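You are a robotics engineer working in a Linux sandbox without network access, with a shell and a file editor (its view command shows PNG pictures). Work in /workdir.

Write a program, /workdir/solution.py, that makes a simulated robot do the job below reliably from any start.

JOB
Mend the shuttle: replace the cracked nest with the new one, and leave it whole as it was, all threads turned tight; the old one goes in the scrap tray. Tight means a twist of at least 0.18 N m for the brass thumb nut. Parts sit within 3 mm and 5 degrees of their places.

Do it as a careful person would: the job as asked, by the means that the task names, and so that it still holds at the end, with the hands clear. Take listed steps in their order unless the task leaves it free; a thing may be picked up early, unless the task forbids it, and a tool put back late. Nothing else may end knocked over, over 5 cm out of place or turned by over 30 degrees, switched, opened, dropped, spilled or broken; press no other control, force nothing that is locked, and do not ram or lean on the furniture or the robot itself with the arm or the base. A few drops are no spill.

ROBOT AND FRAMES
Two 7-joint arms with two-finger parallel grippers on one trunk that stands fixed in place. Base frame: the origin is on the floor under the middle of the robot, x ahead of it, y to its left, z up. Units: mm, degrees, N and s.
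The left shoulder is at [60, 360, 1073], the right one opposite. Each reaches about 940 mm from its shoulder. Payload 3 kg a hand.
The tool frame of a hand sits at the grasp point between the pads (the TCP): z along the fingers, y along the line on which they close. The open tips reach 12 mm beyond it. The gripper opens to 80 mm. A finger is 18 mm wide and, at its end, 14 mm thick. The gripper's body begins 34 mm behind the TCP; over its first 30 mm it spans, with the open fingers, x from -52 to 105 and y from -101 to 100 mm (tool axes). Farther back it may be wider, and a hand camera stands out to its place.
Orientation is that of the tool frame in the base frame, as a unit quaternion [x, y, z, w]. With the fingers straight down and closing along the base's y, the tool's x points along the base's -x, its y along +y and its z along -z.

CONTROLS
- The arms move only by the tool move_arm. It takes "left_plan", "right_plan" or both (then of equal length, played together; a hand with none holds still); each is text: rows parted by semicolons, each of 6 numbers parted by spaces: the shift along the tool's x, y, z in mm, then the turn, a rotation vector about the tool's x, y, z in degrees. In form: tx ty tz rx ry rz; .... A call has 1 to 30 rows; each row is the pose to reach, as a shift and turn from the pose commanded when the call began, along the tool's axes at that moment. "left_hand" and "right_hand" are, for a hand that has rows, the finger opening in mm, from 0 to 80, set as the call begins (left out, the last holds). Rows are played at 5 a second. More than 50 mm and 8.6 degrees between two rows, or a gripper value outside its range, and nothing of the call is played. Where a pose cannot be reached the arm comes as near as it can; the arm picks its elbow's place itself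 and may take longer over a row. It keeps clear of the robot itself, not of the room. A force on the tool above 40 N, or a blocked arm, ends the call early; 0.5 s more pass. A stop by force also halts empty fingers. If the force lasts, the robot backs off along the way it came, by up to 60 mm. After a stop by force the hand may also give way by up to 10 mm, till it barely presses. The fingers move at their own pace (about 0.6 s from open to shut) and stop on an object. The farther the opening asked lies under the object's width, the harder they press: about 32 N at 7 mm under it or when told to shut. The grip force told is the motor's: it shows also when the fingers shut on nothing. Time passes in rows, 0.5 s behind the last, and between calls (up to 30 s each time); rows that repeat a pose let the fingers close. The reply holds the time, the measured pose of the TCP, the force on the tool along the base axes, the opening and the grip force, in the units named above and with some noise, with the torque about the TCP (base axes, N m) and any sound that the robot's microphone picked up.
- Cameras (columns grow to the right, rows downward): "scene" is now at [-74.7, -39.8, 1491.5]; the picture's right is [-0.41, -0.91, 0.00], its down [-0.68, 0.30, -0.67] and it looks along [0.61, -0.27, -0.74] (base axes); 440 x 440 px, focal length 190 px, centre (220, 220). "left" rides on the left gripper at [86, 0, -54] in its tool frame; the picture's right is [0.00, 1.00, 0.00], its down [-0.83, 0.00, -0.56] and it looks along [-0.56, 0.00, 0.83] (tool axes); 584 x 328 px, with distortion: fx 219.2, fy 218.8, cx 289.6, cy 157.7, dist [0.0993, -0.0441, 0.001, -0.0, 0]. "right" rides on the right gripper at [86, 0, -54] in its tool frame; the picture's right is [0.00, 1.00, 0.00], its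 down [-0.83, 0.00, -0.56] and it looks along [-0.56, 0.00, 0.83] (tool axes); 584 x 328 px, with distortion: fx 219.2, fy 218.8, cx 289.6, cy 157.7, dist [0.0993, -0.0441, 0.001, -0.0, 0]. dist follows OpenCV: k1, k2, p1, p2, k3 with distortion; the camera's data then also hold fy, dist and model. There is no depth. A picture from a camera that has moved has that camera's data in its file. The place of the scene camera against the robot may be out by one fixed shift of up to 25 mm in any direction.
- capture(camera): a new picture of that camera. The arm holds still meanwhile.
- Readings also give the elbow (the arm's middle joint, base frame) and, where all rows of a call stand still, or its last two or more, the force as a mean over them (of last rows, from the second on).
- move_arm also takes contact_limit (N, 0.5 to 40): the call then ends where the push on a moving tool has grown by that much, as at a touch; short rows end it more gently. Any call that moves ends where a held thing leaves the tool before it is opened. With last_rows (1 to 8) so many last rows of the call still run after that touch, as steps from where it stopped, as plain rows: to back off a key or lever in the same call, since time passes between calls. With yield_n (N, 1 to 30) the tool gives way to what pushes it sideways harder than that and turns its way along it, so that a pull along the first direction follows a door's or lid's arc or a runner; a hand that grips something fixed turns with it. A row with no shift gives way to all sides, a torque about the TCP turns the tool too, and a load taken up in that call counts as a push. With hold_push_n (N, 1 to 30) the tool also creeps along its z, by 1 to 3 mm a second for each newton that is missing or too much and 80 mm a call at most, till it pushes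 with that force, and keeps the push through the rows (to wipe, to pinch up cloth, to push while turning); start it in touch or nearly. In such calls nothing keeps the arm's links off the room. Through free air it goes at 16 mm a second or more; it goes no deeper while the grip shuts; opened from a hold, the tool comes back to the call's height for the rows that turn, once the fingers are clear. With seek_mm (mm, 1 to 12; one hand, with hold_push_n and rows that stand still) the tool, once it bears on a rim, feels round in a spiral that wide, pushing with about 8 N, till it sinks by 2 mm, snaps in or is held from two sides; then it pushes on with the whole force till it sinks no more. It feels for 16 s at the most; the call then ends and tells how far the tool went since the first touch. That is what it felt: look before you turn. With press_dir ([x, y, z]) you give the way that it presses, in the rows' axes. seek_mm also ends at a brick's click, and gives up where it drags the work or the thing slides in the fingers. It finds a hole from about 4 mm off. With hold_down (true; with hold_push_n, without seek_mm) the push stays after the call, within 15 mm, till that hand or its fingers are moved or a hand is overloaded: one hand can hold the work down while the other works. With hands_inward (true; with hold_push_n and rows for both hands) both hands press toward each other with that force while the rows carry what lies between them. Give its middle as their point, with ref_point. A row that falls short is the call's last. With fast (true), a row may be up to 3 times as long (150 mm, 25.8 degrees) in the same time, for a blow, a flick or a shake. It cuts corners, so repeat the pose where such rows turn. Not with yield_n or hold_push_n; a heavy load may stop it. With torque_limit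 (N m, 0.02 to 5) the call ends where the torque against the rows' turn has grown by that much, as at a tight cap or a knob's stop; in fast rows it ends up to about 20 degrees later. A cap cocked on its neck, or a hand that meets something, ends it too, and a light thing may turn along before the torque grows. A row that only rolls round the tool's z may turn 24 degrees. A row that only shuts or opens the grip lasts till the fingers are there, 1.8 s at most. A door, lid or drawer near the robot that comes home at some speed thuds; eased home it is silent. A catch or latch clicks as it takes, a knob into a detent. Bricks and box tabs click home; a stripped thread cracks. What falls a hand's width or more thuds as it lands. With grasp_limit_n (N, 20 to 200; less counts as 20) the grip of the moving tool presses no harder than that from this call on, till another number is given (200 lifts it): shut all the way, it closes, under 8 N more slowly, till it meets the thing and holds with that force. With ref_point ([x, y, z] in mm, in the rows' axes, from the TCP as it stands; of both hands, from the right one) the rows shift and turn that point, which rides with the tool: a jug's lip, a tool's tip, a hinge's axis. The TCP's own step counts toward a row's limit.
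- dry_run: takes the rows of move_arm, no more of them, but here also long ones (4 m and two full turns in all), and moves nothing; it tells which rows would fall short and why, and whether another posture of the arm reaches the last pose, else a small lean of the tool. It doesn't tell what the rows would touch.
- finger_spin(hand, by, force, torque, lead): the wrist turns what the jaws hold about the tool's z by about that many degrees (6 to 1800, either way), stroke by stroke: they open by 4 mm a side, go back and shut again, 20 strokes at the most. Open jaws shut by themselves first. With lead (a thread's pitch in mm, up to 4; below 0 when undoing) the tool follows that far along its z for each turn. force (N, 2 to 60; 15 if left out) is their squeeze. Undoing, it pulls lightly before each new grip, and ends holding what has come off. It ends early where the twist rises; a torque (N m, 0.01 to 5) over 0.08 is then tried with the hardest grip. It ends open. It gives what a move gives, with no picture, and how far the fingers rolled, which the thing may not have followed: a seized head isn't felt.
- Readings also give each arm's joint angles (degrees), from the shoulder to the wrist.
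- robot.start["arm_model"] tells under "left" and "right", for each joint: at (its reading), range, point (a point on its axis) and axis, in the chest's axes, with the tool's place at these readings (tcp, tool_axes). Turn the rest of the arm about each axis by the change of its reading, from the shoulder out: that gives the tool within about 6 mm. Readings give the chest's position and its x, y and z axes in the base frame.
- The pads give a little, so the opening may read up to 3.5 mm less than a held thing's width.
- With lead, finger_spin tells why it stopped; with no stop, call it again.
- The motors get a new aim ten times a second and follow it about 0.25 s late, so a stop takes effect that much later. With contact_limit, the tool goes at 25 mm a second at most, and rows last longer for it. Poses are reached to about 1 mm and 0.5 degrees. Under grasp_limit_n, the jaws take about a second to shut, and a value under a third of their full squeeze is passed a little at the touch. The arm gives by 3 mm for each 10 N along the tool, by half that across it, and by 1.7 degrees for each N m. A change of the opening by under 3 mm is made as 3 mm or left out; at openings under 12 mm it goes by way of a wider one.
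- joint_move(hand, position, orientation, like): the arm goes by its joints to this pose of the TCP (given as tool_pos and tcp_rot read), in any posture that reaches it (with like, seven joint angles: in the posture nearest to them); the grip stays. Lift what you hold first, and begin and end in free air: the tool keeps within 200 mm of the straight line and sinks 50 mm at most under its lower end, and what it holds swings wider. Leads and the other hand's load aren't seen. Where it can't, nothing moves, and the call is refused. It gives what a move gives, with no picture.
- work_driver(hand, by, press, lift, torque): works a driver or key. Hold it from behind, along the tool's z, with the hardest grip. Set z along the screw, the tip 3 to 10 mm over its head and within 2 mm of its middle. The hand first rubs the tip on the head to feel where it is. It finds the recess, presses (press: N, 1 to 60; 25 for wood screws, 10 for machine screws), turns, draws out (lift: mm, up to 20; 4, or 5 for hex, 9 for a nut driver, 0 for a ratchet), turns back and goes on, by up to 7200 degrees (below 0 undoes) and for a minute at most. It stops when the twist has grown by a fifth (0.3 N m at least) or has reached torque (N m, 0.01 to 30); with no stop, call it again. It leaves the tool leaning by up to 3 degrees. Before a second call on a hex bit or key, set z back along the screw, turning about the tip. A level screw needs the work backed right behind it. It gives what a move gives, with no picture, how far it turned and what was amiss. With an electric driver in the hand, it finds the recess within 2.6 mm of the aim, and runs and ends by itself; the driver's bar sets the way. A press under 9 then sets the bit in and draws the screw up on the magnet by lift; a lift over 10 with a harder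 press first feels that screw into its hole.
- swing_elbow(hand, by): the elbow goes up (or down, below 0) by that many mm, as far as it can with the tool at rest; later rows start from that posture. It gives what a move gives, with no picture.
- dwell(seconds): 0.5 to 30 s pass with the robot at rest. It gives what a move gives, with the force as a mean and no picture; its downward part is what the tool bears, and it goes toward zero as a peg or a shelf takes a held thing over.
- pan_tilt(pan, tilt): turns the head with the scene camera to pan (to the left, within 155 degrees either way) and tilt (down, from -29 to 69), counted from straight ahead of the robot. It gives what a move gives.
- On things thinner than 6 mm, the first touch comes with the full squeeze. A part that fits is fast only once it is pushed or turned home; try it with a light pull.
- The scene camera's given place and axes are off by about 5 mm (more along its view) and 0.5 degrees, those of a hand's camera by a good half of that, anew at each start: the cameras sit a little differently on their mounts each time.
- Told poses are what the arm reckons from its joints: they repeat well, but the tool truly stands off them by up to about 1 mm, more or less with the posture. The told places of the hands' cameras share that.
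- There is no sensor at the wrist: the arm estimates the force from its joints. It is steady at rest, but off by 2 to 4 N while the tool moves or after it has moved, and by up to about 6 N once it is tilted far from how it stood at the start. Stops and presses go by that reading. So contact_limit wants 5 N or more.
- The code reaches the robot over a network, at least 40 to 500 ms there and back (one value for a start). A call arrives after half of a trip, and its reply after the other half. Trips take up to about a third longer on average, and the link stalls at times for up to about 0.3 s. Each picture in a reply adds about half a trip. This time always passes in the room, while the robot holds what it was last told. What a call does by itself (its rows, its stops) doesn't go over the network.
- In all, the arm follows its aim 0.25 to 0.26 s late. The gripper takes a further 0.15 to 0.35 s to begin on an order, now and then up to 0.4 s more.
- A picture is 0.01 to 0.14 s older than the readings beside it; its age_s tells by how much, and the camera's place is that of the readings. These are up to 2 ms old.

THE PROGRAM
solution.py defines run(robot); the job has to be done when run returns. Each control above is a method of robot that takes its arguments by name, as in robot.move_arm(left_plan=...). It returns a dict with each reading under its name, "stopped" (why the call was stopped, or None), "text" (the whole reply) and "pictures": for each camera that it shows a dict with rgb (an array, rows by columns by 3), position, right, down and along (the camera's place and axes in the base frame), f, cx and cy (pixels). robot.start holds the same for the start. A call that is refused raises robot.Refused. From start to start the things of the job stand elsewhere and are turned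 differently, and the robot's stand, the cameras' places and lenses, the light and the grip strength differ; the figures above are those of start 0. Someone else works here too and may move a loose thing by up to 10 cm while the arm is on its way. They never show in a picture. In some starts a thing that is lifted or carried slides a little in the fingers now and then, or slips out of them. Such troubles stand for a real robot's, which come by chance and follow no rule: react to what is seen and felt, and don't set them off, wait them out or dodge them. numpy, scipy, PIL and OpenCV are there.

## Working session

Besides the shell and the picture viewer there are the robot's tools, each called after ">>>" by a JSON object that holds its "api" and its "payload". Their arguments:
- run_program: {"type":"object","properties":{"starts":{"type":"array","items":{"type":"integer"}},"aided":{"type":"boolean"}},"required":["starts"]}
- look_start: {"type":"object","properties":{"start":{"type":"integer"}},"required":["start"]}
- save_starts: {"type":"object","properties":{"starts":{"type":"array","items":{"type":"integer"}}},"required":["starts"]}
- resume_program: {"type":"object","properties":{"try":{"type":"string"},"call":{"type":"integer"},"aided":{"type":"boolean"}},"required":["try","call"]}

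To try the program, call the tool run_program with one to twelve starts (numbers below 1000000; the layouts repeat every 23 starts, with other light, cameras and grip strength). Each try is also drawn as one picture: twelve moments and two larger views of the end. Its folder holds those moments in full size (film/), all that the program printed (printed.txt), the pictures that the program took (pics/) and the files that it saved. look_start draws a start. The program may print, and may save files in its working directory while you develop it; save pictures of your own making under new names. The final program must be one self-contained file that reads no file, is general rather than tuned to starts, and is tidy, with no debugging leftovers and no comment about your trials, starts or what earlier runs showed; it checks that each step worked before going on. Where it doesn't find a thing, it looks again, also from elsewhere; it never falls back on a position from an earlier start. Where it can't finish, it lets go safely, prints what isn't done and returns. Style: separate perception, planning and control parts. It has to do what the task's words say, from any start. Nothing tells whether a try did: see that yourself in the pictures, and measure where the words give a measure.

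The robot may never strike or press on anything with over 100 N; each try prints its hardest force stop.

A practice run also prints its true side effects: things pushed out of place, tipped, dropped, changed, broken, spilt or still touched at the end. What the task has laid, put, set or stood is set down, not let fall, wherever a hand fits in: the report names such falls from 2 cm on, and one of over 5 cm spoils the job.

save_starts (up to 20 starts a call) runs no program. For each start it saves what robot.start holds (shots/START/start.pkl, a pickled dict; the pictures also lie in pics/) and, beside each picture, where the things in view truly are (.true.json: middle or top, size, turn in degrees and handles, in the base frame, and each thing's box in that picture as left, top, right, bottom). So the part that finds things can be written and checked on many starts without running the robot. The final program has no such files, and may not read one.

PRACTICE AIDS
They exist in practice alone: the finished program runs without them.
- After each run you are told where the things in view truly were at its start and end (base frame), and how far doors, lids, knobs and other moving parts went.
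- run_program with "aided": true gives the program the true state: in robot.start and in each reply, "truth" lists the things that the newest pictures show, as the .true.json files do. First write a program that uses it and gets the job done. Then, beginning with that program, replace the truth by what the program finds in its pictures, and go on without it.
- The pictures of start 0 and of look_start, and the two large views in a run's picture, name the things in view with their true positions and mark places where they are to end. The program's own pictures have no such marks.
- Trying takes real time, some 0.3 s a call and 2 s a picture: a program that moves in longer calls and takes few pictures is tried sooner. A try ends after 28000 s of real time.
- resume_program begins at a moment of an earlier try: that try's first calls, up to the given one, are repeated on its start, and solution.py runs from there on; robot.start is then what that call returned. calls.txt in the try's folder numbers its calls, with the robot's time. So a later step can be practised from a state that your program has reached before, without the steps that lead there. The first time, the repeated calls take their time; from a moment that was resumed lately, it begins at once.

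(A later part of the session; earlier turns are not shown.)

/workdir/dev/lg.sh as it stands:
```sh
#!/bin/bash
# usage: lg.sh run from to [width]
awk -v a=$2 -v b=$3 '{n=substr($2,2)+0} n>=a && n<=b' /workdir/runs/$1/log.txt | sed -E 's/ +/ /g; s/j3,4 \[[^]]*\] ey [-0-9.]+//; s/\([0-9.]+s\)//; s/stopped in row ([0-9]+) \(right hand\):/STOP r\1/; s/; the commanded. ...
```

```bash
cd /workdir && dev/lg.sh 032_start109 158 315 200 | grep -v "observe\|hand=12.0\| m1 \| m2 "
```

```text
 314.4 #163 . in_hand 0.93 [ 0.6 -0.1 3.3] axis [ 0.3 0.1 -57.3] 
 317.2 #164 m7 -> [ 769.3 -281.9 789.3] [120.1 0.3 -0.5] w 0.0 g 25.7 F [-2.1, 0.6, -0.4] Tz -0.09  STOP r7 the held thing left the tool
 317.2 #164 PRINT Trouble: the first nut slipped out of the fingers
 317.2 #164 BACK_OFF
 319.4 #166 HUNT first nut
 324.4 #168 m17 hand=80.0 -> [ 717.1 -281.8 870.9] [-0.1 0. -0.1] w 80.0 g 0.0 F [1.2, 0.4, -0.1] Tz -0.03  
 324.4 #169 . anywhere olive 0.00 None 
 324.4 #169 . anywhere brass 0.82 [ 708.1 -280.4 734.6] h-93.4 t54.0 
 324.4 #169 . anywhere brass 0.82 [ 708.1 -280.4 734.6] h-93.4 t54.0 
 324.4 #169 . anywhere brass 0.82 [ 708.1 -280.4 734.6] h-93.4 t54.0 
 324.4 #169 . anywhere brass 0.82 [ 708.5 -280.2 733.1] h-89.9 t52.0 
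 324.4 #169 EXAMINE first nut
 330.9 #170 m3 -> [ 698.6 -280.5 820. ] [-0.1 0. -0.1] w 80.0 g 0.1 F [-0.4, -0.3, 2.4] Tz 0.04  
 330.9 #171 . anywhere brass 0.81 [ 709.5 -279.4 734.6] h-81.5 t54.0 
 334.4 #172 m8 -> [ 702.4 -287.7 820.4] [55.2 0.3 0.3] w 80.0 g 0.0 F [1.5, 0.2, -0.9] Tz -0.07  
 334.4 #173 . anywhere brass 0.68 [ 707.8 -280.7 733.9] h-63.1 t90.0 
 339.6 #174 m15 -> [ 702.6 -271.9 820.2] [-55. 0. -0.] w 80.0 g 0.0 F [2.6, -0.5, -1.3] Tz -0.1  
 339.6 #175 . anywhere brass 0.73 [ 708.2 -280.3 733.9] h-174.5 t90.0 
 339.6 #175 . anywhere brass 0.64 [ 708.3 -280.4 734.6] h-97.4 t54.0 
 339.6 #175 . anywhere brass 0.71 [ 706.2 -281.5 738.5] h-115.4 t48.7 
 339.6 #175 . identify first nut [ 706.2 -281.5 738.5] h-115.4 t48.7 
 339.6 #175 START_THREAD first nut
 339.6 #175 PICK_UP first nut
 339.6 #175 . grasp None 
 339.6 #175 . grasp first nut [ 706.2 -281.5 747.5] [-18.6 -0. 0. ] off [0. 0. 9.] op 44 
 349.6 #176 m6 hand=44.0 -> [ 706.1 -281.4 802.4] [-18.5 -0. 0.2] w 43.9 g 0.1 F [0.2, -0.5, 0.3] Tz -0.18  
 349.6 #177 . grasp None 
 349.6 #177 . grasp first nut [ 706.3 -281.6 747.5] [-17.9 -0. -0. ] off [0. 0. 9.] op 44 
 353.9 #180 . anywhere brass 0.69 [ 711.4 -282.4 732.1] h-120.0 t0.0 
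 359.6 #183 . in_hand 0.75 [-5. -0.1 18.5] axis [ 28.1 -0.1 -49.9] 
 359.6 #183 SET_ASIDE
 359.6 #183 SET_DOWN
 361.9 #184 m5 -> [ 660.7 -276.5 798.6] [-17.9 29.4 0.1] w 26.2 g 37.3 F [1.8, 0.3, -1.3] Tz 0.1  
 361.9 #185 . in_hand 0.78 [-3.5 0. 16.7] axis [ 11.4 -0. -56.2] 
 364.1 #186 m4 -> [ 656.2 -275.2 797.5] [-18. 11.4 -0.2] w 26.2 g 37.4 F [1.5, 1.4, -2.1] Tz -0.07  
 364.1 #187 . in_hand 0.74 [-3.4 0.1 16.5] axis [ 11.2 -0. -56.2] 
 370.0 #189 m16 contact_limit=6 -> [ 656.5 -274.8 744.5] [-18.1 11.3 0.3] w 26.2 g 36.9 F [0.7, 0.5, 0.4] Tz -0.03  STOP r9 the force on the tool changed by as much as was asked
 370.0 #189 . touch_down -4.4 
 374.1 #192 . anywhere brass 0.86 [ 651.4 -273.8 726.2] h90.0 t180.0 
 374.1 #192 PICK_UP first nut
 374.1 #192 . grasp first nut [ 656.1 -275. 735.1] [-15. -0. -0.] off [0. 0. 3.] op 44 
 376.6 #193 m3 hand=44.0 -> [ 655.3 -274.8 790.6] [-15.3 0. -0.2] w 44.2 g 0.0 F [-0.5, 0.5, 0.5] Tz 0.09  
 376.6 #194 . anywhere brass 0.86 [ 651.1 -273.6 726.2] h-90.0 t180.0 
 376.6 #194 . grasp first nut [ 656.1 -275. 735.1] [-15. -0. -0.] off [0. 0. 3.] op 44 
 381.6 #197 . anywhere brass 0.88 [ 651.2 -273.6 726.2] h-152.0 t180.0 
 387.1 #200 . in_hand 0.66 [ 9.6 -0.1 3.4] axis [ 4.7 0.1 -57.1] 
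 387.1 #200 SET_ASIDE
 387.1 #200 SET_DOWN
 389.1 #202 . in_hand 0.68 [ 9.1 -0.2 3.9] axis [ 7.3 -0. -56.8] 
 394.1 #204 m16 contact_limit=6 -> [ 665.5 -277.5 735.3] [-14.9 7. 0.2] w 26.4 g 36.7 F [0.3, 0.1, 1.8] Tz -0.16  STOP r7 the force on the tool changed by as much as was asked
 394.1 #204 . touch_down 0.6 
 398.2 #207 . anywhere brass 0.86 [ 661.2 -276.4 726.2] h120.0 t180.0 
 398.2 #207 PICK_UP first nut
 398.2 #207 . grasp first nut [ 656.1 -275. 735.1] [-15. -0. 0.] off [0. 0. 3.] op 44 
 400.3 #209 . anywhere brass 0.87 [ 661. -276. 726.2] h90.0 t180.0 
 400.3 #209 . grasp first nut [ 656.8 -275.2 735.1] [-15. -0. 0.] off [0. 0. 3.] op 44 
 405.1 #212 . anywhere brass 0.89 [ 661.2 -276. 726.2] h-66.0 t180.0 
 410.7 #215 . in_hand 0.71 [-0.9 -0.4 4.7] axis [ 9.3 -0.2 -56.5] 
 410.7 #215 SET_ASIDE
 410.7 #215 SET_DOWN
 413.2 #216 m3 -> [ 655.8 -274.6 785. ] [-15.1 9.2 -0.1] w 26.2 g 36.9 F [1.6, 0.1, -1.2] Tz -0.03  
 413.2 #217 . in_hand 0.72 [ 5.6 -0.2 -2.4] axis [-11.4 0.1 -56.1] 
 416.5 #218 m6 -> [ 662.3 -276. 778.5] [-15.3 -11.5 -0. ] w 26.2 g 37.3 F [2.4, -0.4, -0.1] Tz -0.04  
 416.5 #219 . in_hand 0.75 [ 6.1 -0.2 -2.7] axis [-11.8 0.1 -56.1] 
 421.1 #221 m16 contact_limit=6 -> [ 662.7 -276.3 736. ] [-15.2 -11.9 0. ] w 26.2 g 37.3 F [1.5, 0.0, -0.5] Tz -0.16  STOP r4 the force on the tool changed by as much as was asked
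 421.1 #221 . touch_down 5.3 
 425.3 #224 . anywhere brass 0.88 [ 668.3 -277.7 726.2] h-164.0 t180.0 
 425.3 #224 PICK_UP first nut
 425.3 #224 . grasp first nut [ 663.5 -276.5 735.1] [-15. -0. -0.] off [0. 0. 3.] op 44 
 428.1 #225 m3 hand=44.0 -> [ 663.3 -276.5 790.8] [-14.6 -0.2 -0.1] w 44.2 g 0.1 F [0.7, 0.0, -2.0] Tz -0.08  
 428.1 #226 . anywhere brass 0.87 [ 668.1 -277.6 726.2] h-120.0 t180.0 
 428.1 #226 . grasp first nut [ 663.9 -276.8 735.1] [-15. -0. -0.] off [0. 0. 3.] op 44 
 433.3 #229 . anywhere brass 0.90 [ 668. -277.6 726.2] h82.0 t180.0 
 439.1 #232 . in_hand 0.72 [ 6.5 -0.1 -2.6] axis [-12.6 0.1 -55.9] 
 439.1 #232 SET_ASIDE
 439.1 #232 SET_DOWN
 441.6 #233 m5 -> [ 662.8 -276.4 778.7] [-15. -12.7 -0.1] w 26.6 g 36.8 F [0.5, 0.4, -0.9] Tz -0.05  
 441.6 #234 . in_hand 0.74 [ 6.4 -0.2 -2.6] axis [-12.1 0.1 -56. ] 
 446.2 #236 m16 contact_limit=6 -> [ 662.4 -276. 736.7] [-15. -12.2 0.1] w 26.6 g 37.1 F [0.2, 0.4, 0.3] Tz -0.08  STOP r3 the force on the tool changed by as much as was asked
 446.2 #236 . touch_down 5.8 
 450.3 #239 . anywhere brass 0.90 [ 666.1 -277.7 726.2] h-60.0 t180.0 
 450.3 #239 PICK_UP first nut
 450.3 #239 . grasp first nut [ 661.6 -276.4 735.1] [-15. -0. 0.] off [0. 0. 3.] op 44 
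 453.0 #240 m3 hand=44.0 -> [ 661.7 -276.6 790.2] [-14.6 -0.6 -0.2] w 44.5 g 0.1 F [1.7, -0.2, -0.6] Tz -0.09  
 453.0 #241 . anywhere brass 0.88 [ 666.6 -277.6 726.2] h150.0 t180.0 
 453.0 #241 . grasp first nut [ 662.4 -276.8 735.1] [-15. -0. 0.] off [0. 0. 3.] op 44 
 458.0 #244 . anywhere brass 0.90 [ 666.4 -277.4 726.2] h170.0 t180.0 
 464.1 #247 . in_hand 0.71 [ 6.8 -0.2 -2.2] axis [-12.9 -0.1 -55.8] 
 464.1 #247 SET_ASIDE
 464.1 #247 SET_DOWN
 466.9 #248 m5 -> [ 663.1 -276.7 779.9] [-15.1 -12.9 0. ] w 26.6 g 36.9 F [1.3, 0.1, 1.3] Tz -0.11  
 466.9 #249 . in_hand 0.71 [ 7.1 -0.2 -2.5] axis [-12.5 -0. -55.9] 
 472.4 #251 m16 contact_limit=6 -> [ 664.2 -277.7 734.3] [-15. -13.1 -0.1] w 26.2 g 36.1 F [2.3, 1.3, 0.9] Tz -0.16  STOP r8 the force on the tool changed by as much as was asked
 472.4 #251 . touch_down 3.1 
 476.5 #254 . anywhere brass 0.88 [ 668.7 -278.3 726.2] h98.0 t180.0 
 476.5 #254 PRINT Trouble: the first nut cannot be taken the right way
 476.5 #254 BACK_OFF
 478.8 #255 START_THREAD first nut
 478.8 #255 PICK_UP first nut
 478.8 #255 . grasp first nut [ 663.8 -277. 735.1] [-15. -0. 0.] off [0. 0. 3.] op 44 
 480.2 #256 m3 hand=44.0 -> [ 663.6 -276.5 790.6] [-14.9 0. -0.1] w 44.2 g 0.0 F [-0.7, 1.6, 1.3] Tz -0.12  
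 480.2 #257 . anywhere brass 0.87 [ 668.4 -278.3 726.2] h-90.0 t180.0 
 480.2 #257 . grasp first nut [ 664.1 -277.4 735.1] [-15. -0. 0.] off [0. 0. 3.] op 44 
 484.9 #260 . anywhere brass 0.89 [ 668.5 -278. 726.2] h-50.0 t180.0 
 490.6 #263 . in_hand 0.68 [ 5.2 -0.1 -2. ] axis [-10.3 0. -56.4] 
 490.6 #263 SET_ASIDE
 490.6 #263 SET_DOWN
 493.3 #264 m5 -> [ 661.4 -276.1 779.2] [-14.7 -10.3 0.4] w 26.2 g 36.3 F [3.0, 0.0, 0.0] Tz -0.07  
 493.3 #265 . in_hand 0.73 [ 5.9 -0.2 -2.6] axis [-12.3 0. -56. ] 
 498.2 #267 m16 contact_limit=6 -> [ 663. -276.9 735.9] [-14.8 -12.3 0. ] w 26.2 g 37.1 F [1.9, 0.9, 1.0] Tz -0.13  STOP r5 the force on the tool changed by as much as was asked
 498.2 #267 . touch_down 5.1 
 502.3 #270 . anywhere brass 0.89 [ 667.8 -278.7 726.2] h-134.0 t180.0 
 502.3 #270 PICK_UP first nut
 502.3 #270 . grasp first nut [ 662.9 -277.3 735.1] [-15. -0. -0.] off [0. 0. 3.] op 44 
 505.0 #271 m3 hand=44.0 -> [ 662.6 -277.3 789.8] [-15.3 -0.2 -0.3] w 44.2 g 0.1 F [1.3, 0.9, 0.4] Tz 0.03  
 505.0 #272 . anywhere brass 0.87 [ 667.3 -278.5 726.2] h-90.0 t180.0 
 505.0 #272 . grasp first nut [ 663.2 -277.6 735.1] [-15. -0. -0.] off [0. 0. 3.] op 44 
 510.0 #275 . anywhere brass 0.91 [ 667.2 -278.6 726.2] h-68.0 t180.0 
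 515.7 #278 . in_hand 0.71 [ 6.8 -0.1 -2.4] axis [-12.6 -0. -55.9] 
 515.7 #278 SET_ASIDE
 515.7 #278 SET_DOWN
 518.3 #279 m5 -> [ 663.1 -276.8 779.1] [-14.8 -12.5 -0. ] w 26.2 g 37.5 F [1.5, 0.4, 0.9] Tz -0.1  
 518.3 #280 . in_hand 0.73 [ 6.3 -0.1 -2.1] axis [-12.3 0. -56. ] 
 523.4 #282 m16 contact_limit=6 -> [ 663.1 -277.3 735.5] [-14.8 -12.5 -0. ] w 26.2 g 37.6 F [1.0, 1.2, -0.8] Tz -0.19  STOP r6 the force on the tool changed by as much as was asked
 523.4 #282 . touch_down 4.1 
 527.3 #285 . anywhere brass 0.88 [ 667.5 -278.7 726.2] h174.0 t180.0 
 527.3 #285 PICK_UP first nut
 527.3 #285 . grasp first nut [ 662.5 -277.5 735.1] [-15. -0. -0.] off [0. 0. 3.] op 44 
 529.9 #286 m3 hand=44.0 -> [ 662.2 -277.5 790.1] [-15.2 0. -0.1] w 44.2 g 0.0 F [0.4, 0.1, -0.8] Tz -0.07  
 529.9 #287 . anywhere brass 0.87 [ 666.9 -278.8 726.2] h90.0 t180.0 
 529.9 #287 . grasp first nut [ 662.8 -277.9 735.1] [-15. -0. -0.] off [0. 0. 3.] op 44 
 534.9 #290 . anywhere brass 0.90 [ 667. -278.8 726.2] h-136.0 t180.0 
 540.4 #292 PRINT Trouble: the first nut slipped out of the fingers
 540.4 #292 BACK_OFF
 542.9 #294 HUNT first nut
 545.6 #296 m3 hand=80.0 -> [ 609.9 -277.5 870.7] [-0.1 0.1 0.2] w 80.0 g 0.1 F [0.4, 1.4, -0.1] Tz -0.13  
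 545.6 #297 . anywhere brass 0.92 [ 702. -181.7 726.2] h-134.0 t180.0 
 545.6 #297 . anywhere brass 0.92 [ 702. -181.7 726.2] h-134.0 t180.0 
 545.6 #297 . anywhere brass 0.92 [ 701.3 -182.1 726.6] h120.0 t178.8 
 545.6 #297 EXAMINE first nut
 550.5 #298 m4 -> [ 686.6 -182.2 820.4] [-0.1 0. -0. ] w 80.0 g 0.0 F [1.5, 0.3, 0.1] Tz -0.06  
 550.5 #299 . anywhere brass 0.90 [ 701.6 -181.9 726.2] h-90.0 t180.0 
 554.4 #300 m8 -> [ 693.4 -193.7 820.8] [55.1 -0.1 0.1] w 80.0 g 0.0 F [0.4, 1.9, 0.2] Tz -0.07  
 554.4 #301 . anywhere brass 0.90 [ 701.2 -181.6 726.2] h-150.0 t180.0 
 559.1 #302 m15 -> [ 693.8 -170. 820.6] [-54.9 -0.1 -0.1] w 80.0 g 0.1 F [0.7, -2.4, -0.9] Tz 0.02  
 559.1 #303 . anywhere brass 0.89 [ 701.3 -182.3 726.2] h150.0 t180.0 
 559.1 #303 . anywhere brass 0.90 [ 701.1 -181.9 726.2] h-30.0 t180.0 
 559.1 #303 . identify first nut [ 701.1 -181.9 726.2] h-30.0 t180.0 
 559.1 #303 START_THREAD first nut
 559.1 #303 PICK_UP first nut
 559.1 #303 . grasp None 
 559.1 #303 . grasp None 
 559.1 #303 . grasp None 
 559.1 #303 . grasp None 
 559.1 #303 PUSH_FREE first nut
 559.1 #303 PRINT Trouble: there seems to be no room to grasp the first nut
 559.1 #303 BACK_OFF
 559.1 #303 HUNT first nut
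 575.9 #304 m8 hand=80.0 -> [ 648.5 -182.4 870.5] [ 0. 0.1 -0.1] w 80.0 g 0.0 F [2.0, 0.6, -0.8] Tz -0.08  
 575.9 #305 . anywhere brass 0.90 [ 701.6 -182. 726.2] h90.0 t180.0 
 575.9 #305 . anywhere brass 0.90 [ 701.6 -182. 726.2] h90.0 t180.0 
 575.9 #305 . anywhere brass 0.91 [ 701.2 -182. 726.6] h90.0 t179.5 
 575.9 #305 EXAMINE first nut
 579.8 #306 m3 -> [ 687.4 -182.1 820.4] [ 0. 0.2 -0.1] w 80.0 g 0.1 F [-0.3, 1.0, -0.4] Tz -0.12  
 579.8 #307 . anywhere brass 0.91 [ 701.7 -181.6 726.2] h-120.0 t180.0 
 583.4 #308 m8 -> [ 692.7 -193.3 820.8] [55.2 0.1 -0.1] w 80.0 g 0.0 F [-0.5, 0.0, 0.2] Tz -0.1  
 583.4 #309 . anywhere olive 0.43 [708.2 -27.2 744.4] h74.1 t90.0 
 583.4 #309 . anywhere brass 0.90 [ 701.5 -181.4 726.2] h-120.0 t180.0 
 589.2 #310 m15 -> [ 692.9 -170.9 820.5] [-54.9 0. -0. ] w 80.0 g 0.1 F [1.9, 0.7, -0.2] Tz -0.05  
 589.2 #311 . anywhere brass 0.89 [ 701.3 -182. 726.2] h-152.0 t180.0 
 589.2 #311 . anywhere brass 0.90 [ 701.3 -181.6 726.2] h-60.0 t180.0 
 589.2 #311 . identify first nut [ 701.3 -181.6 726.2] h-60.0 t180.0 
 589.2 #311 START_THREAD first nut
 589.2 #311 PICK_UP first nut
 589.2 #311 . grasp None 
 589.2 #311 . grasp None 
 589.2 #311 . grasp None 
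 589.2 #311 . grasp None 
 589.2 #311 PUSH_FREE first nut
 589.2 #311 PRINT Trouble: there seems to be no room to grasp the first nut
 589.2 #311 BACK_OFF
 589.2 #311 HUNT first nut
 606.0 #312 m8 hand=80.0 -> [ 649. -180.9 870.1] [-0.2 -0.2 -0.1] w 80.0 g 0.0 F [2.0, 0.3, 0.7] Tz -0.31  
 606.0 #313 . anywhere brass 0.90 [ 701.5 -181.9 726.2] h90.0 t180.0 
 606.0 #313 . anywhere brass 0.90 [ 701.5 -181.9 726.2] h90.0 t180.0 
 606.0 #313 . anywhere brass 0.90 [ 701.1 -182. 726.7] h180.0 t179.0 
 606.0 #313 EXAMINE first nut
 610.7 #314 m3 -> [ 687.1 -182.8 819.9] [-0.3 0.1 0. ] w 80.0 g 0.0 F [1.0, -0.3, 0.9] Tz -0.08  
 610.7 #315 . anywhere brass 0.90 [ 701.6 -181.8 726.2] h150.0 t180.0 
```

```bash
cd /workdir && awk '{n=substr($2,2)+0} n>=150 && n<=182' runs/032_start104/log.txt | sed -E 's/ +/ /g' | cut -c1-250; grep -B8 -A3 "passed its limit" runs/032_start110/log.txt | sed -E 's/ +/ /g' | cut -c1-230
```

```text
 333.8 #150 move_ plan=2 contact_limit=15 -> [ 684. -404.5 789.7] [-26.2 0.1 -0.1] w 39.9 g 37.1 F [0.3, 0.0, -0.4] Tz -0.13 j3,4 [-23.3, 108.0] ey -306.0 
 333.8 #151 . in_hand 0.94 [ 0.3 -0.1 3.2] axis [ 0.4 -0.1 -57.3] (0.6s)
 333.8 #151 . observe brass 0.84 ERR tray [ 1.5 -0.6 0.1] (0.7s)
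 336.0 #152 move_ plan=1 -> [ 683.9 -404.5 795. ] [-26.2 0.1 -0.1] w 39.9 g 37.6 F [0.4, -0.9, -1.1] Tz -0.17 j3,4 [-23.6, 108.3] ey -306.0 
 338.9 #153 move_ plan=20 -> [ 770.2 -244.3 805.1] [-19.7 0.3 0.2] w 0.0 g 0.1 F [-1.3, 0.7, 1.0] Tz -0.05 j3,4 [-20.1, 82.3] ey -260.1 stopped in row 11 (right hand): the held thing left the tool; the commanded pose is now the measured one
 338.9 #153 PRINT Trouble: the new nest slipped out of the fingers
 338.9 #153 BACK_OFF
 338.9 #153 HUNT new nest
 340.5 #154 move_ plan=4 hand=80.0 -> [ 717.6 -243.4 870.1] [ 0.1 -0.2 0.2] w 80.2 g 0.0 F [0.9, 0.0, 0.7] Tz -0.09 j3,4 [-18.9, 99.5] ey -271.0 
 340.5 #155 . anywhere green 0.91 [ 777.5 -246.4 752.1] h-5.7 t90.0 (2.4s)
 340.5 #155 . anywhere brass 0.74 [ 637. -202.9 731.8] h-54.0 t0.0 (1.0s)
 340.5 #155 . observe orange 0.89, olive 0.93, brass 0.89, brass 0.75 ERR tray [1.8 1.7 0.1] (3.6s)
 340.5 #155 . anywhere green 0.91 [ 777.5 -246.4 752.1] h-5.7 t90.0 (2.8s)
 340.5 #155 . anywhere green 0.92 [ 776.1 -246.3 754. ] h-5.6 t89.7 (4.9s)
 340.5 #155 EXAMINE new nest
 353.6 #156 move_ plan=3 -> [ 760.1 -246.6 849.1] [ 0. -0. 0.2] w 80.2 g 0.1 F [0.4, 0.3, 0.4] Tz 0.0 j3,4 [-17.5, 87.2] ey -271.9 
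 353.6 #157 . anywhere green 0.90 [ 778.2 -246.4 752.1] h174.3 t90.0 (1.8s)
 353.6 #157 . observe shuttle 0.84 [ 769.3 -244.7 720.2] h90.0 t0.0, orange 0.91, olive 0.94 ERR tray [2. 2.7 0.1] (1.9s)
 358.2 #158 move_ plan=8 -> [ 767.4 -259.7 850.8] [55. -0.1 -0.2] w 80.2 g 0.1 F [-1.0, 1.6, 0.7] Tz -0.1 j3,4 [-6.6, 85.7] ey -305.0 
 358.2 #159 . anywhere green 0.92 [ 778.5 -246.1 752.1] h174.3 t90.0 (2.0s)
 358.2 #159 . observe shuttle 0.88 [ 769.9 -244.4 719.8] h90.1 t0.0, orange 0.89, olive 0.98, brass 0.90 ERR tray [2. 4.4 0.1] (2.2s)
 364.7 #160 move_ plan=15 -> [ 767.1 -233.2 850.3] [-55.2 0.1 -0.2] w 80.2 g 0.1 F [-0.5, 0.5, 0.0] Tz -0.15 j3,4 [-25.9, 84.0] ey -247.0 
 364.7 #161 . anywhere green 0.89 [ 778.2 -246. 752.1] h174.4 t90.0 (1.2s)
 364.7 #161 . observe shuttle 0.85 [ 769.7 -244.2 720.1] h90.0 t0.0, brass 0.93 ERR tray [2. 4.4 0.1] (1.3s)
 364.7 #161 . anywhere green 0.89 [ 778.4 -246.1 752.1] h174.4 t90.0 (2.4s)
 364.7 #161 . identify new nest [ 778.4 -246.1 752.1] h174.4 t90.0 (2.4s)
 364.7 #161 FIT new nest
 364.7 #161 PICK_UP new nest
 364.7 #161 . grasp None (1.5s)
 364.7 #161 . grasp None (7.7s)
 364.7 #161 . grasp new nest [ 778.4 -246.1 771.1] [ -5.6 -40. -0. ] off [12.2 0. 14.6] op 34 (2.5s)
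 383.8 #162 move_ plan=13 hand=34.0 -> [ 778.1 -245.8 826.8] [ -5.7 -40.1 0.1] w 34.2 g 0.0 F [-1.1, -0.3, -1.7] Tz 0.11 j3,4 [-21.2, 107.8] ey -242.0 
 383.8 #163 . observe shuttle 0.84 [ 769.8 -245.1 719.6] h90.1 t0.0, green 0.97 ERR tray [2. 4.4 0.1] (0.1s)
 383.8 #163 . grasp None (1.9s)
 383.8 #163 . grasp None (6.0s)
 383.8 #163 . grasp new nest [ 778.1 -246.4 771.1] [ -5.7 -40. -0. ] off [12.2 0. 14.6] op 34 (2.1s)
 395.4 #164 move_ plan=1 hand=34.0 -> [ 778.2 -246.1 825.7] [ -5.5 -40. 0.2] w 34.2 g 0.0 F [-0.7, -0.9, -0.2] Tz 0.12 j3,4 [-21.1, 107.8] ey -242.0 
 398.3 #165 move_ plan=2 contact_limit=8 -> [ 778. -247.1 770.9] [ -5.5 -40. 0.2] w 34.2 g 0.0 F [-3.3, -0.2, 0.8] Tz 0.19 j3,4 [-19.4, 103.6] ey -239.0 
 398.3 #166 . observe shuttle 0.63 [ 768.8 -245.1 719.9] h89.9 t0.0, green 0.93 ERR tray [2. 4.4 0.1] (0.1s)
 400.3 #167 move_ plan=2 hand=0.0 -> [ 778. -246.9 771. ] [ -5.7 -40.1 0.1] w 23.9 g 37.5 F [-2.2, -0.2, 2.0] Tz 0.19 j3,4 [-19.4, 103.6] ey -239.0 
 403.2 #168 move_ plan=2 contact_limit=15 -> [ 778.2 -246.8 825.8] [ -5.5 -40. 0.2] w 23.9 g 36.4 F [-2.6, -1.7, -0.7] Tz 0.05 j3,4 [-20.9, 107.8] ey -243.0 
 403.2 #169 . in_hand 0.91 [11.7 -0. 14.9] axis [-0.1 57.3 -0.1] (0.5s)
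 403.2 #169 . observe shuttle 0.86 [ 769.7 -244.8 719.9] h90.0 t0.0 ERR tray [2. 4.4 0.1] (0.5s)
 403.2 #169 SET_ASIDE
 403.2 #169 SET_DOWN
 405.6 #170 move_ plan=1 -> [ 777.9 -247.1 842.6] [ -5.6 -39.9 0. ] w 23.9 g 37.2 F [-2.9, -1.6, -1.8] Tz 0.27 j3,4 [-21.5, 108.8] ey -244.1 
 409.3 #171 move_ plan=20 -> [ 763. -379.9 857.1] [ 13.8 -22. 0.2] w 23.9 g 36.8 F [-1.0, 0.9, -1.4] Tz -0.03 j3,4 [18.7, 107.2] ey -425.9 the right forearm leant on something, up to 16 N | stops so far: 1 | stopped in row 15 (right hand): the arm wa
 409.3 #171 PRINT Trouble: stopped in row 15 (right hand): the arm was blocked (forearm on something outside); the commanded pose is now the measured one
 409.3 #171 BACK_OFF
 409.3 #171 SET_ASIDE
 409.3 #171 SET_DOWN
 410.9 #172 joint -> [ 763.1 -379.5 856.7] [ 14. -21.7 0.3] w 23.9 g 36.6 F [-2.0, 1.2, -1.3] Tz -0.09 j3,4 [6.7, 107.3] ey -385.0 the right forearm leant on something, up to 8 N | stops so far: 1
 415.8 #173 move_ plan=20 -> [ 764.5 -380.8 820.8] [89.7 50.3 0.2] w 23.9 g 37.0 F [0.2, 0.5, 2.1] Tz 0.02 j3,4 [-9.2, 78.8] ey -290.0 stops so far: 1
 415.8 #174 . in_hand 0.95 [11.5 -0. 14.5] axis [-0.1 57.3 -0.2] (0.6s)
 415.8 #174 . observe ERR tray [2. 4.4 0.1] (0.6s)
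 417.7 #175 move_ plan=1 -> [ 763.3 -381.3 820.7] [89.9 50.7 0.1] w 23.9 g 36.9 F [0.8, 0.3, 2.0] Tz -0.01 j3,4 [-9.4, 79.0] ey -289.0 stops so far: 1
 421.6 #176 move_ plan=16 contact_limit=6 -> [ 764.2 -382.4 772.4] [89.9 50.7 0.1] w 23.9 g 37.0 F [0.6, 1.4, 2.2] Tz -0.03 j3,4 [-9.4, 75.4] ey -288.9 stops so far: 1 | stopped in row 9 (right hand): the force on the tool changed by as much as was a
 421.6 #176 . touch_down 0.1 (0.0s)
 423.0 #177 move_ plan=1 hand=35.9 -> [ 764.2 -382.4 772.4] [90. 50.7 -0. ] w 35.7 g 0.2 F [0.6, 1.4, 2.1] Tz -0.03 j3,4 [-9.4, 75.4] ey -288.9 stops so far: 1
 425.9 #178 move_ plan=2 contact_limit=15 -> [ 763.8 -382.3 827.4] [89.9 50.7 0.1] w 35.7 g 0.0 F [0.4, 0.5, 2.0] Tz -0.25 j3,4 [-9.5, 79.2] ey -289.9 stops so far: 1
 425.9 #179 . observe green 0.91 ERR tray [2. 4.4 0.1] (0.1s)
 425.9 #179 FIT new nest
 425.9 #179 PICK_UP new nest
 425.9 #179 . grasp None (3.8s)
 425.9 #179 . grasp new nest [ 764.4 -402.1 811.1] [ -0.2 -30. -0. ] off [19.5 0. 33.8] op 57 (0.7s)
 435.8 #180 move_ plan=20 hand=57.0 -> [ 764.3 -400. 862.4] [ 8.1 -22.8 0.2] w 56.6 g 0.0 F [-0.5, -0.1, 0.2] Tz -0.01 j3,4 [4.3, 107.7] ey -385.0 stops so far: 1
 437.1 #181 move_ plan=3 -> [ 764.6 -402.1 866.7] [ 0.2 -29.8 0.2] w 56.6 g 0.0 F [-2.5, -0.2, 1.7] Tz -0.05 j3,4 [1.4, 111.7] ey -374.0 stops so far: 1
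 437.1 #182 . observe green 0.94 ERR tray [2. 4.4 0.1] (0.1s)
 437.1 #182 . grasp None (4.4s)
 437.1 #182 . grasp new nest [ 764.8 -402.4 811.1] [ -0.4 -30. -0. ] off [19.5 0. 33.8] op 57 (0.8s)
 399.3 #180 move_ plan=2 hand=0.0 -> [ 769.7 -332.4 772.7] [119.8 -0.2 -0.4] w 26.8 g 42.1 F [0.0, 2.0, 2.3] Tz 0.07 j3,4 [21.0, 83.8] ey -407.9 
 402.3 #181 move_ plan=10 torque_limit=0.3 -> [ 769.9 -333.6 771.9] [-100.1 0.1 -0.1] w 26.8 g 41.9 F [1.1, -1.1, 0.8] Tz 0.15 j3,4 [-18.8, 84.3] ey -294.9 
 405.7 #182 move_ plan=11 hand=39.0 -> [ 770.2 -332.5 771.7] [120.5 0.2 -0.3] w 38.9 g 0.1 F [1.1, 0.2, 0.2] Tz 0.02 j3,4 [21.1, 83.8] ey -408.0 
 407.5 #183 move_ plan=2 hand=0.0 -> [ 770. -332.7 771.2] [120. 0.1 -0.4] w 26.8 g 41.7 F [1.2, -0.6, 0.5] Tz 0.09 j3,4 [21.0, 83.8] ey -408.0 
 409.9 #184 move_ plan=10 torque_limit=0.3 -> [ 770.6 -333.2 770.9] [-31.3 0. -0. ] w 26.6 g 42.2 F [-1.0, -0.9, 2.1] Tz -0.07 j3,4 [-6.4, 84.7] ey -330.1 stopped in row 8 (right hand): the torque grew by the amount asked; the com
 409.9 #184 NIP_UP first nut -100 120
 412.0 #185 move_ plan=5 hand=39.0 -> [ 770.4 -332.9 771.1] [58.4 0.1 0.1] w 38.5 g 0.0 F [2.1, 0.5, -0.8] Tz 0.07 j3,4 [10.2, 84.6] ey -378.0 
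 413.4 #186 move_ plan=2 hand=0.0 -> [ 770.1 -333.1 771. ] [58.2 -0. -0. ] w 26.6 g 41.8 F [0.8, 0.5, -0.8] Tz 0.18 j3,4 [10.2, 84.7] ey -378.0 
 414.8 #187 move_ plan=4 torque_limit=0.54 -> [ 770.7 -332.6 771. ] [35.9 -0.1 0.1] w 26.6 g 41.8 F [-0.1, -0.7, 0.6] Tz 0.24 j3,4 [6.1, 84.7] ey -366.2 stops so far: 1, the hardest at 40 N | stopped in row 3 (right hand): the for
 416.6 #188 move_ plan=2 hand=39.0 -> [ 770.5 -332.8 771.4] [58.6 0.1 0.1] w 38.5 g 0.1 F [1.5, 0.3, -0.6] Tz 0.08 j3,4 [10.3, 84.6] ey -377.8 stops so far: 1, the hardest at 40 N
 418.4 #189 move_ plan=2 hand=0.0 -> [ 770.3 -332.7 771.4] [58. -0. -0.] w 26.7 g 42.3 F [0.5, 0.5, 0.7] Tz -0.01 j3,4 [10.2, 84.6] ey -377.8 stops so far: 1, the hardest at 40 N
 419.7 #190 move_ plan=8 torque_limit=0.21 -> [ 770.2 -332.9 771.4] [56.8 -0. -0. ] w 26.7 g 42.4 F [-0.1, 1.2, -0.7] Tz -0.23 j3,4 [10.0, 84.6] ey -377.0 stops so far: 1, the hardest at 40 N | stopped in row 3 (right hand): the t
```

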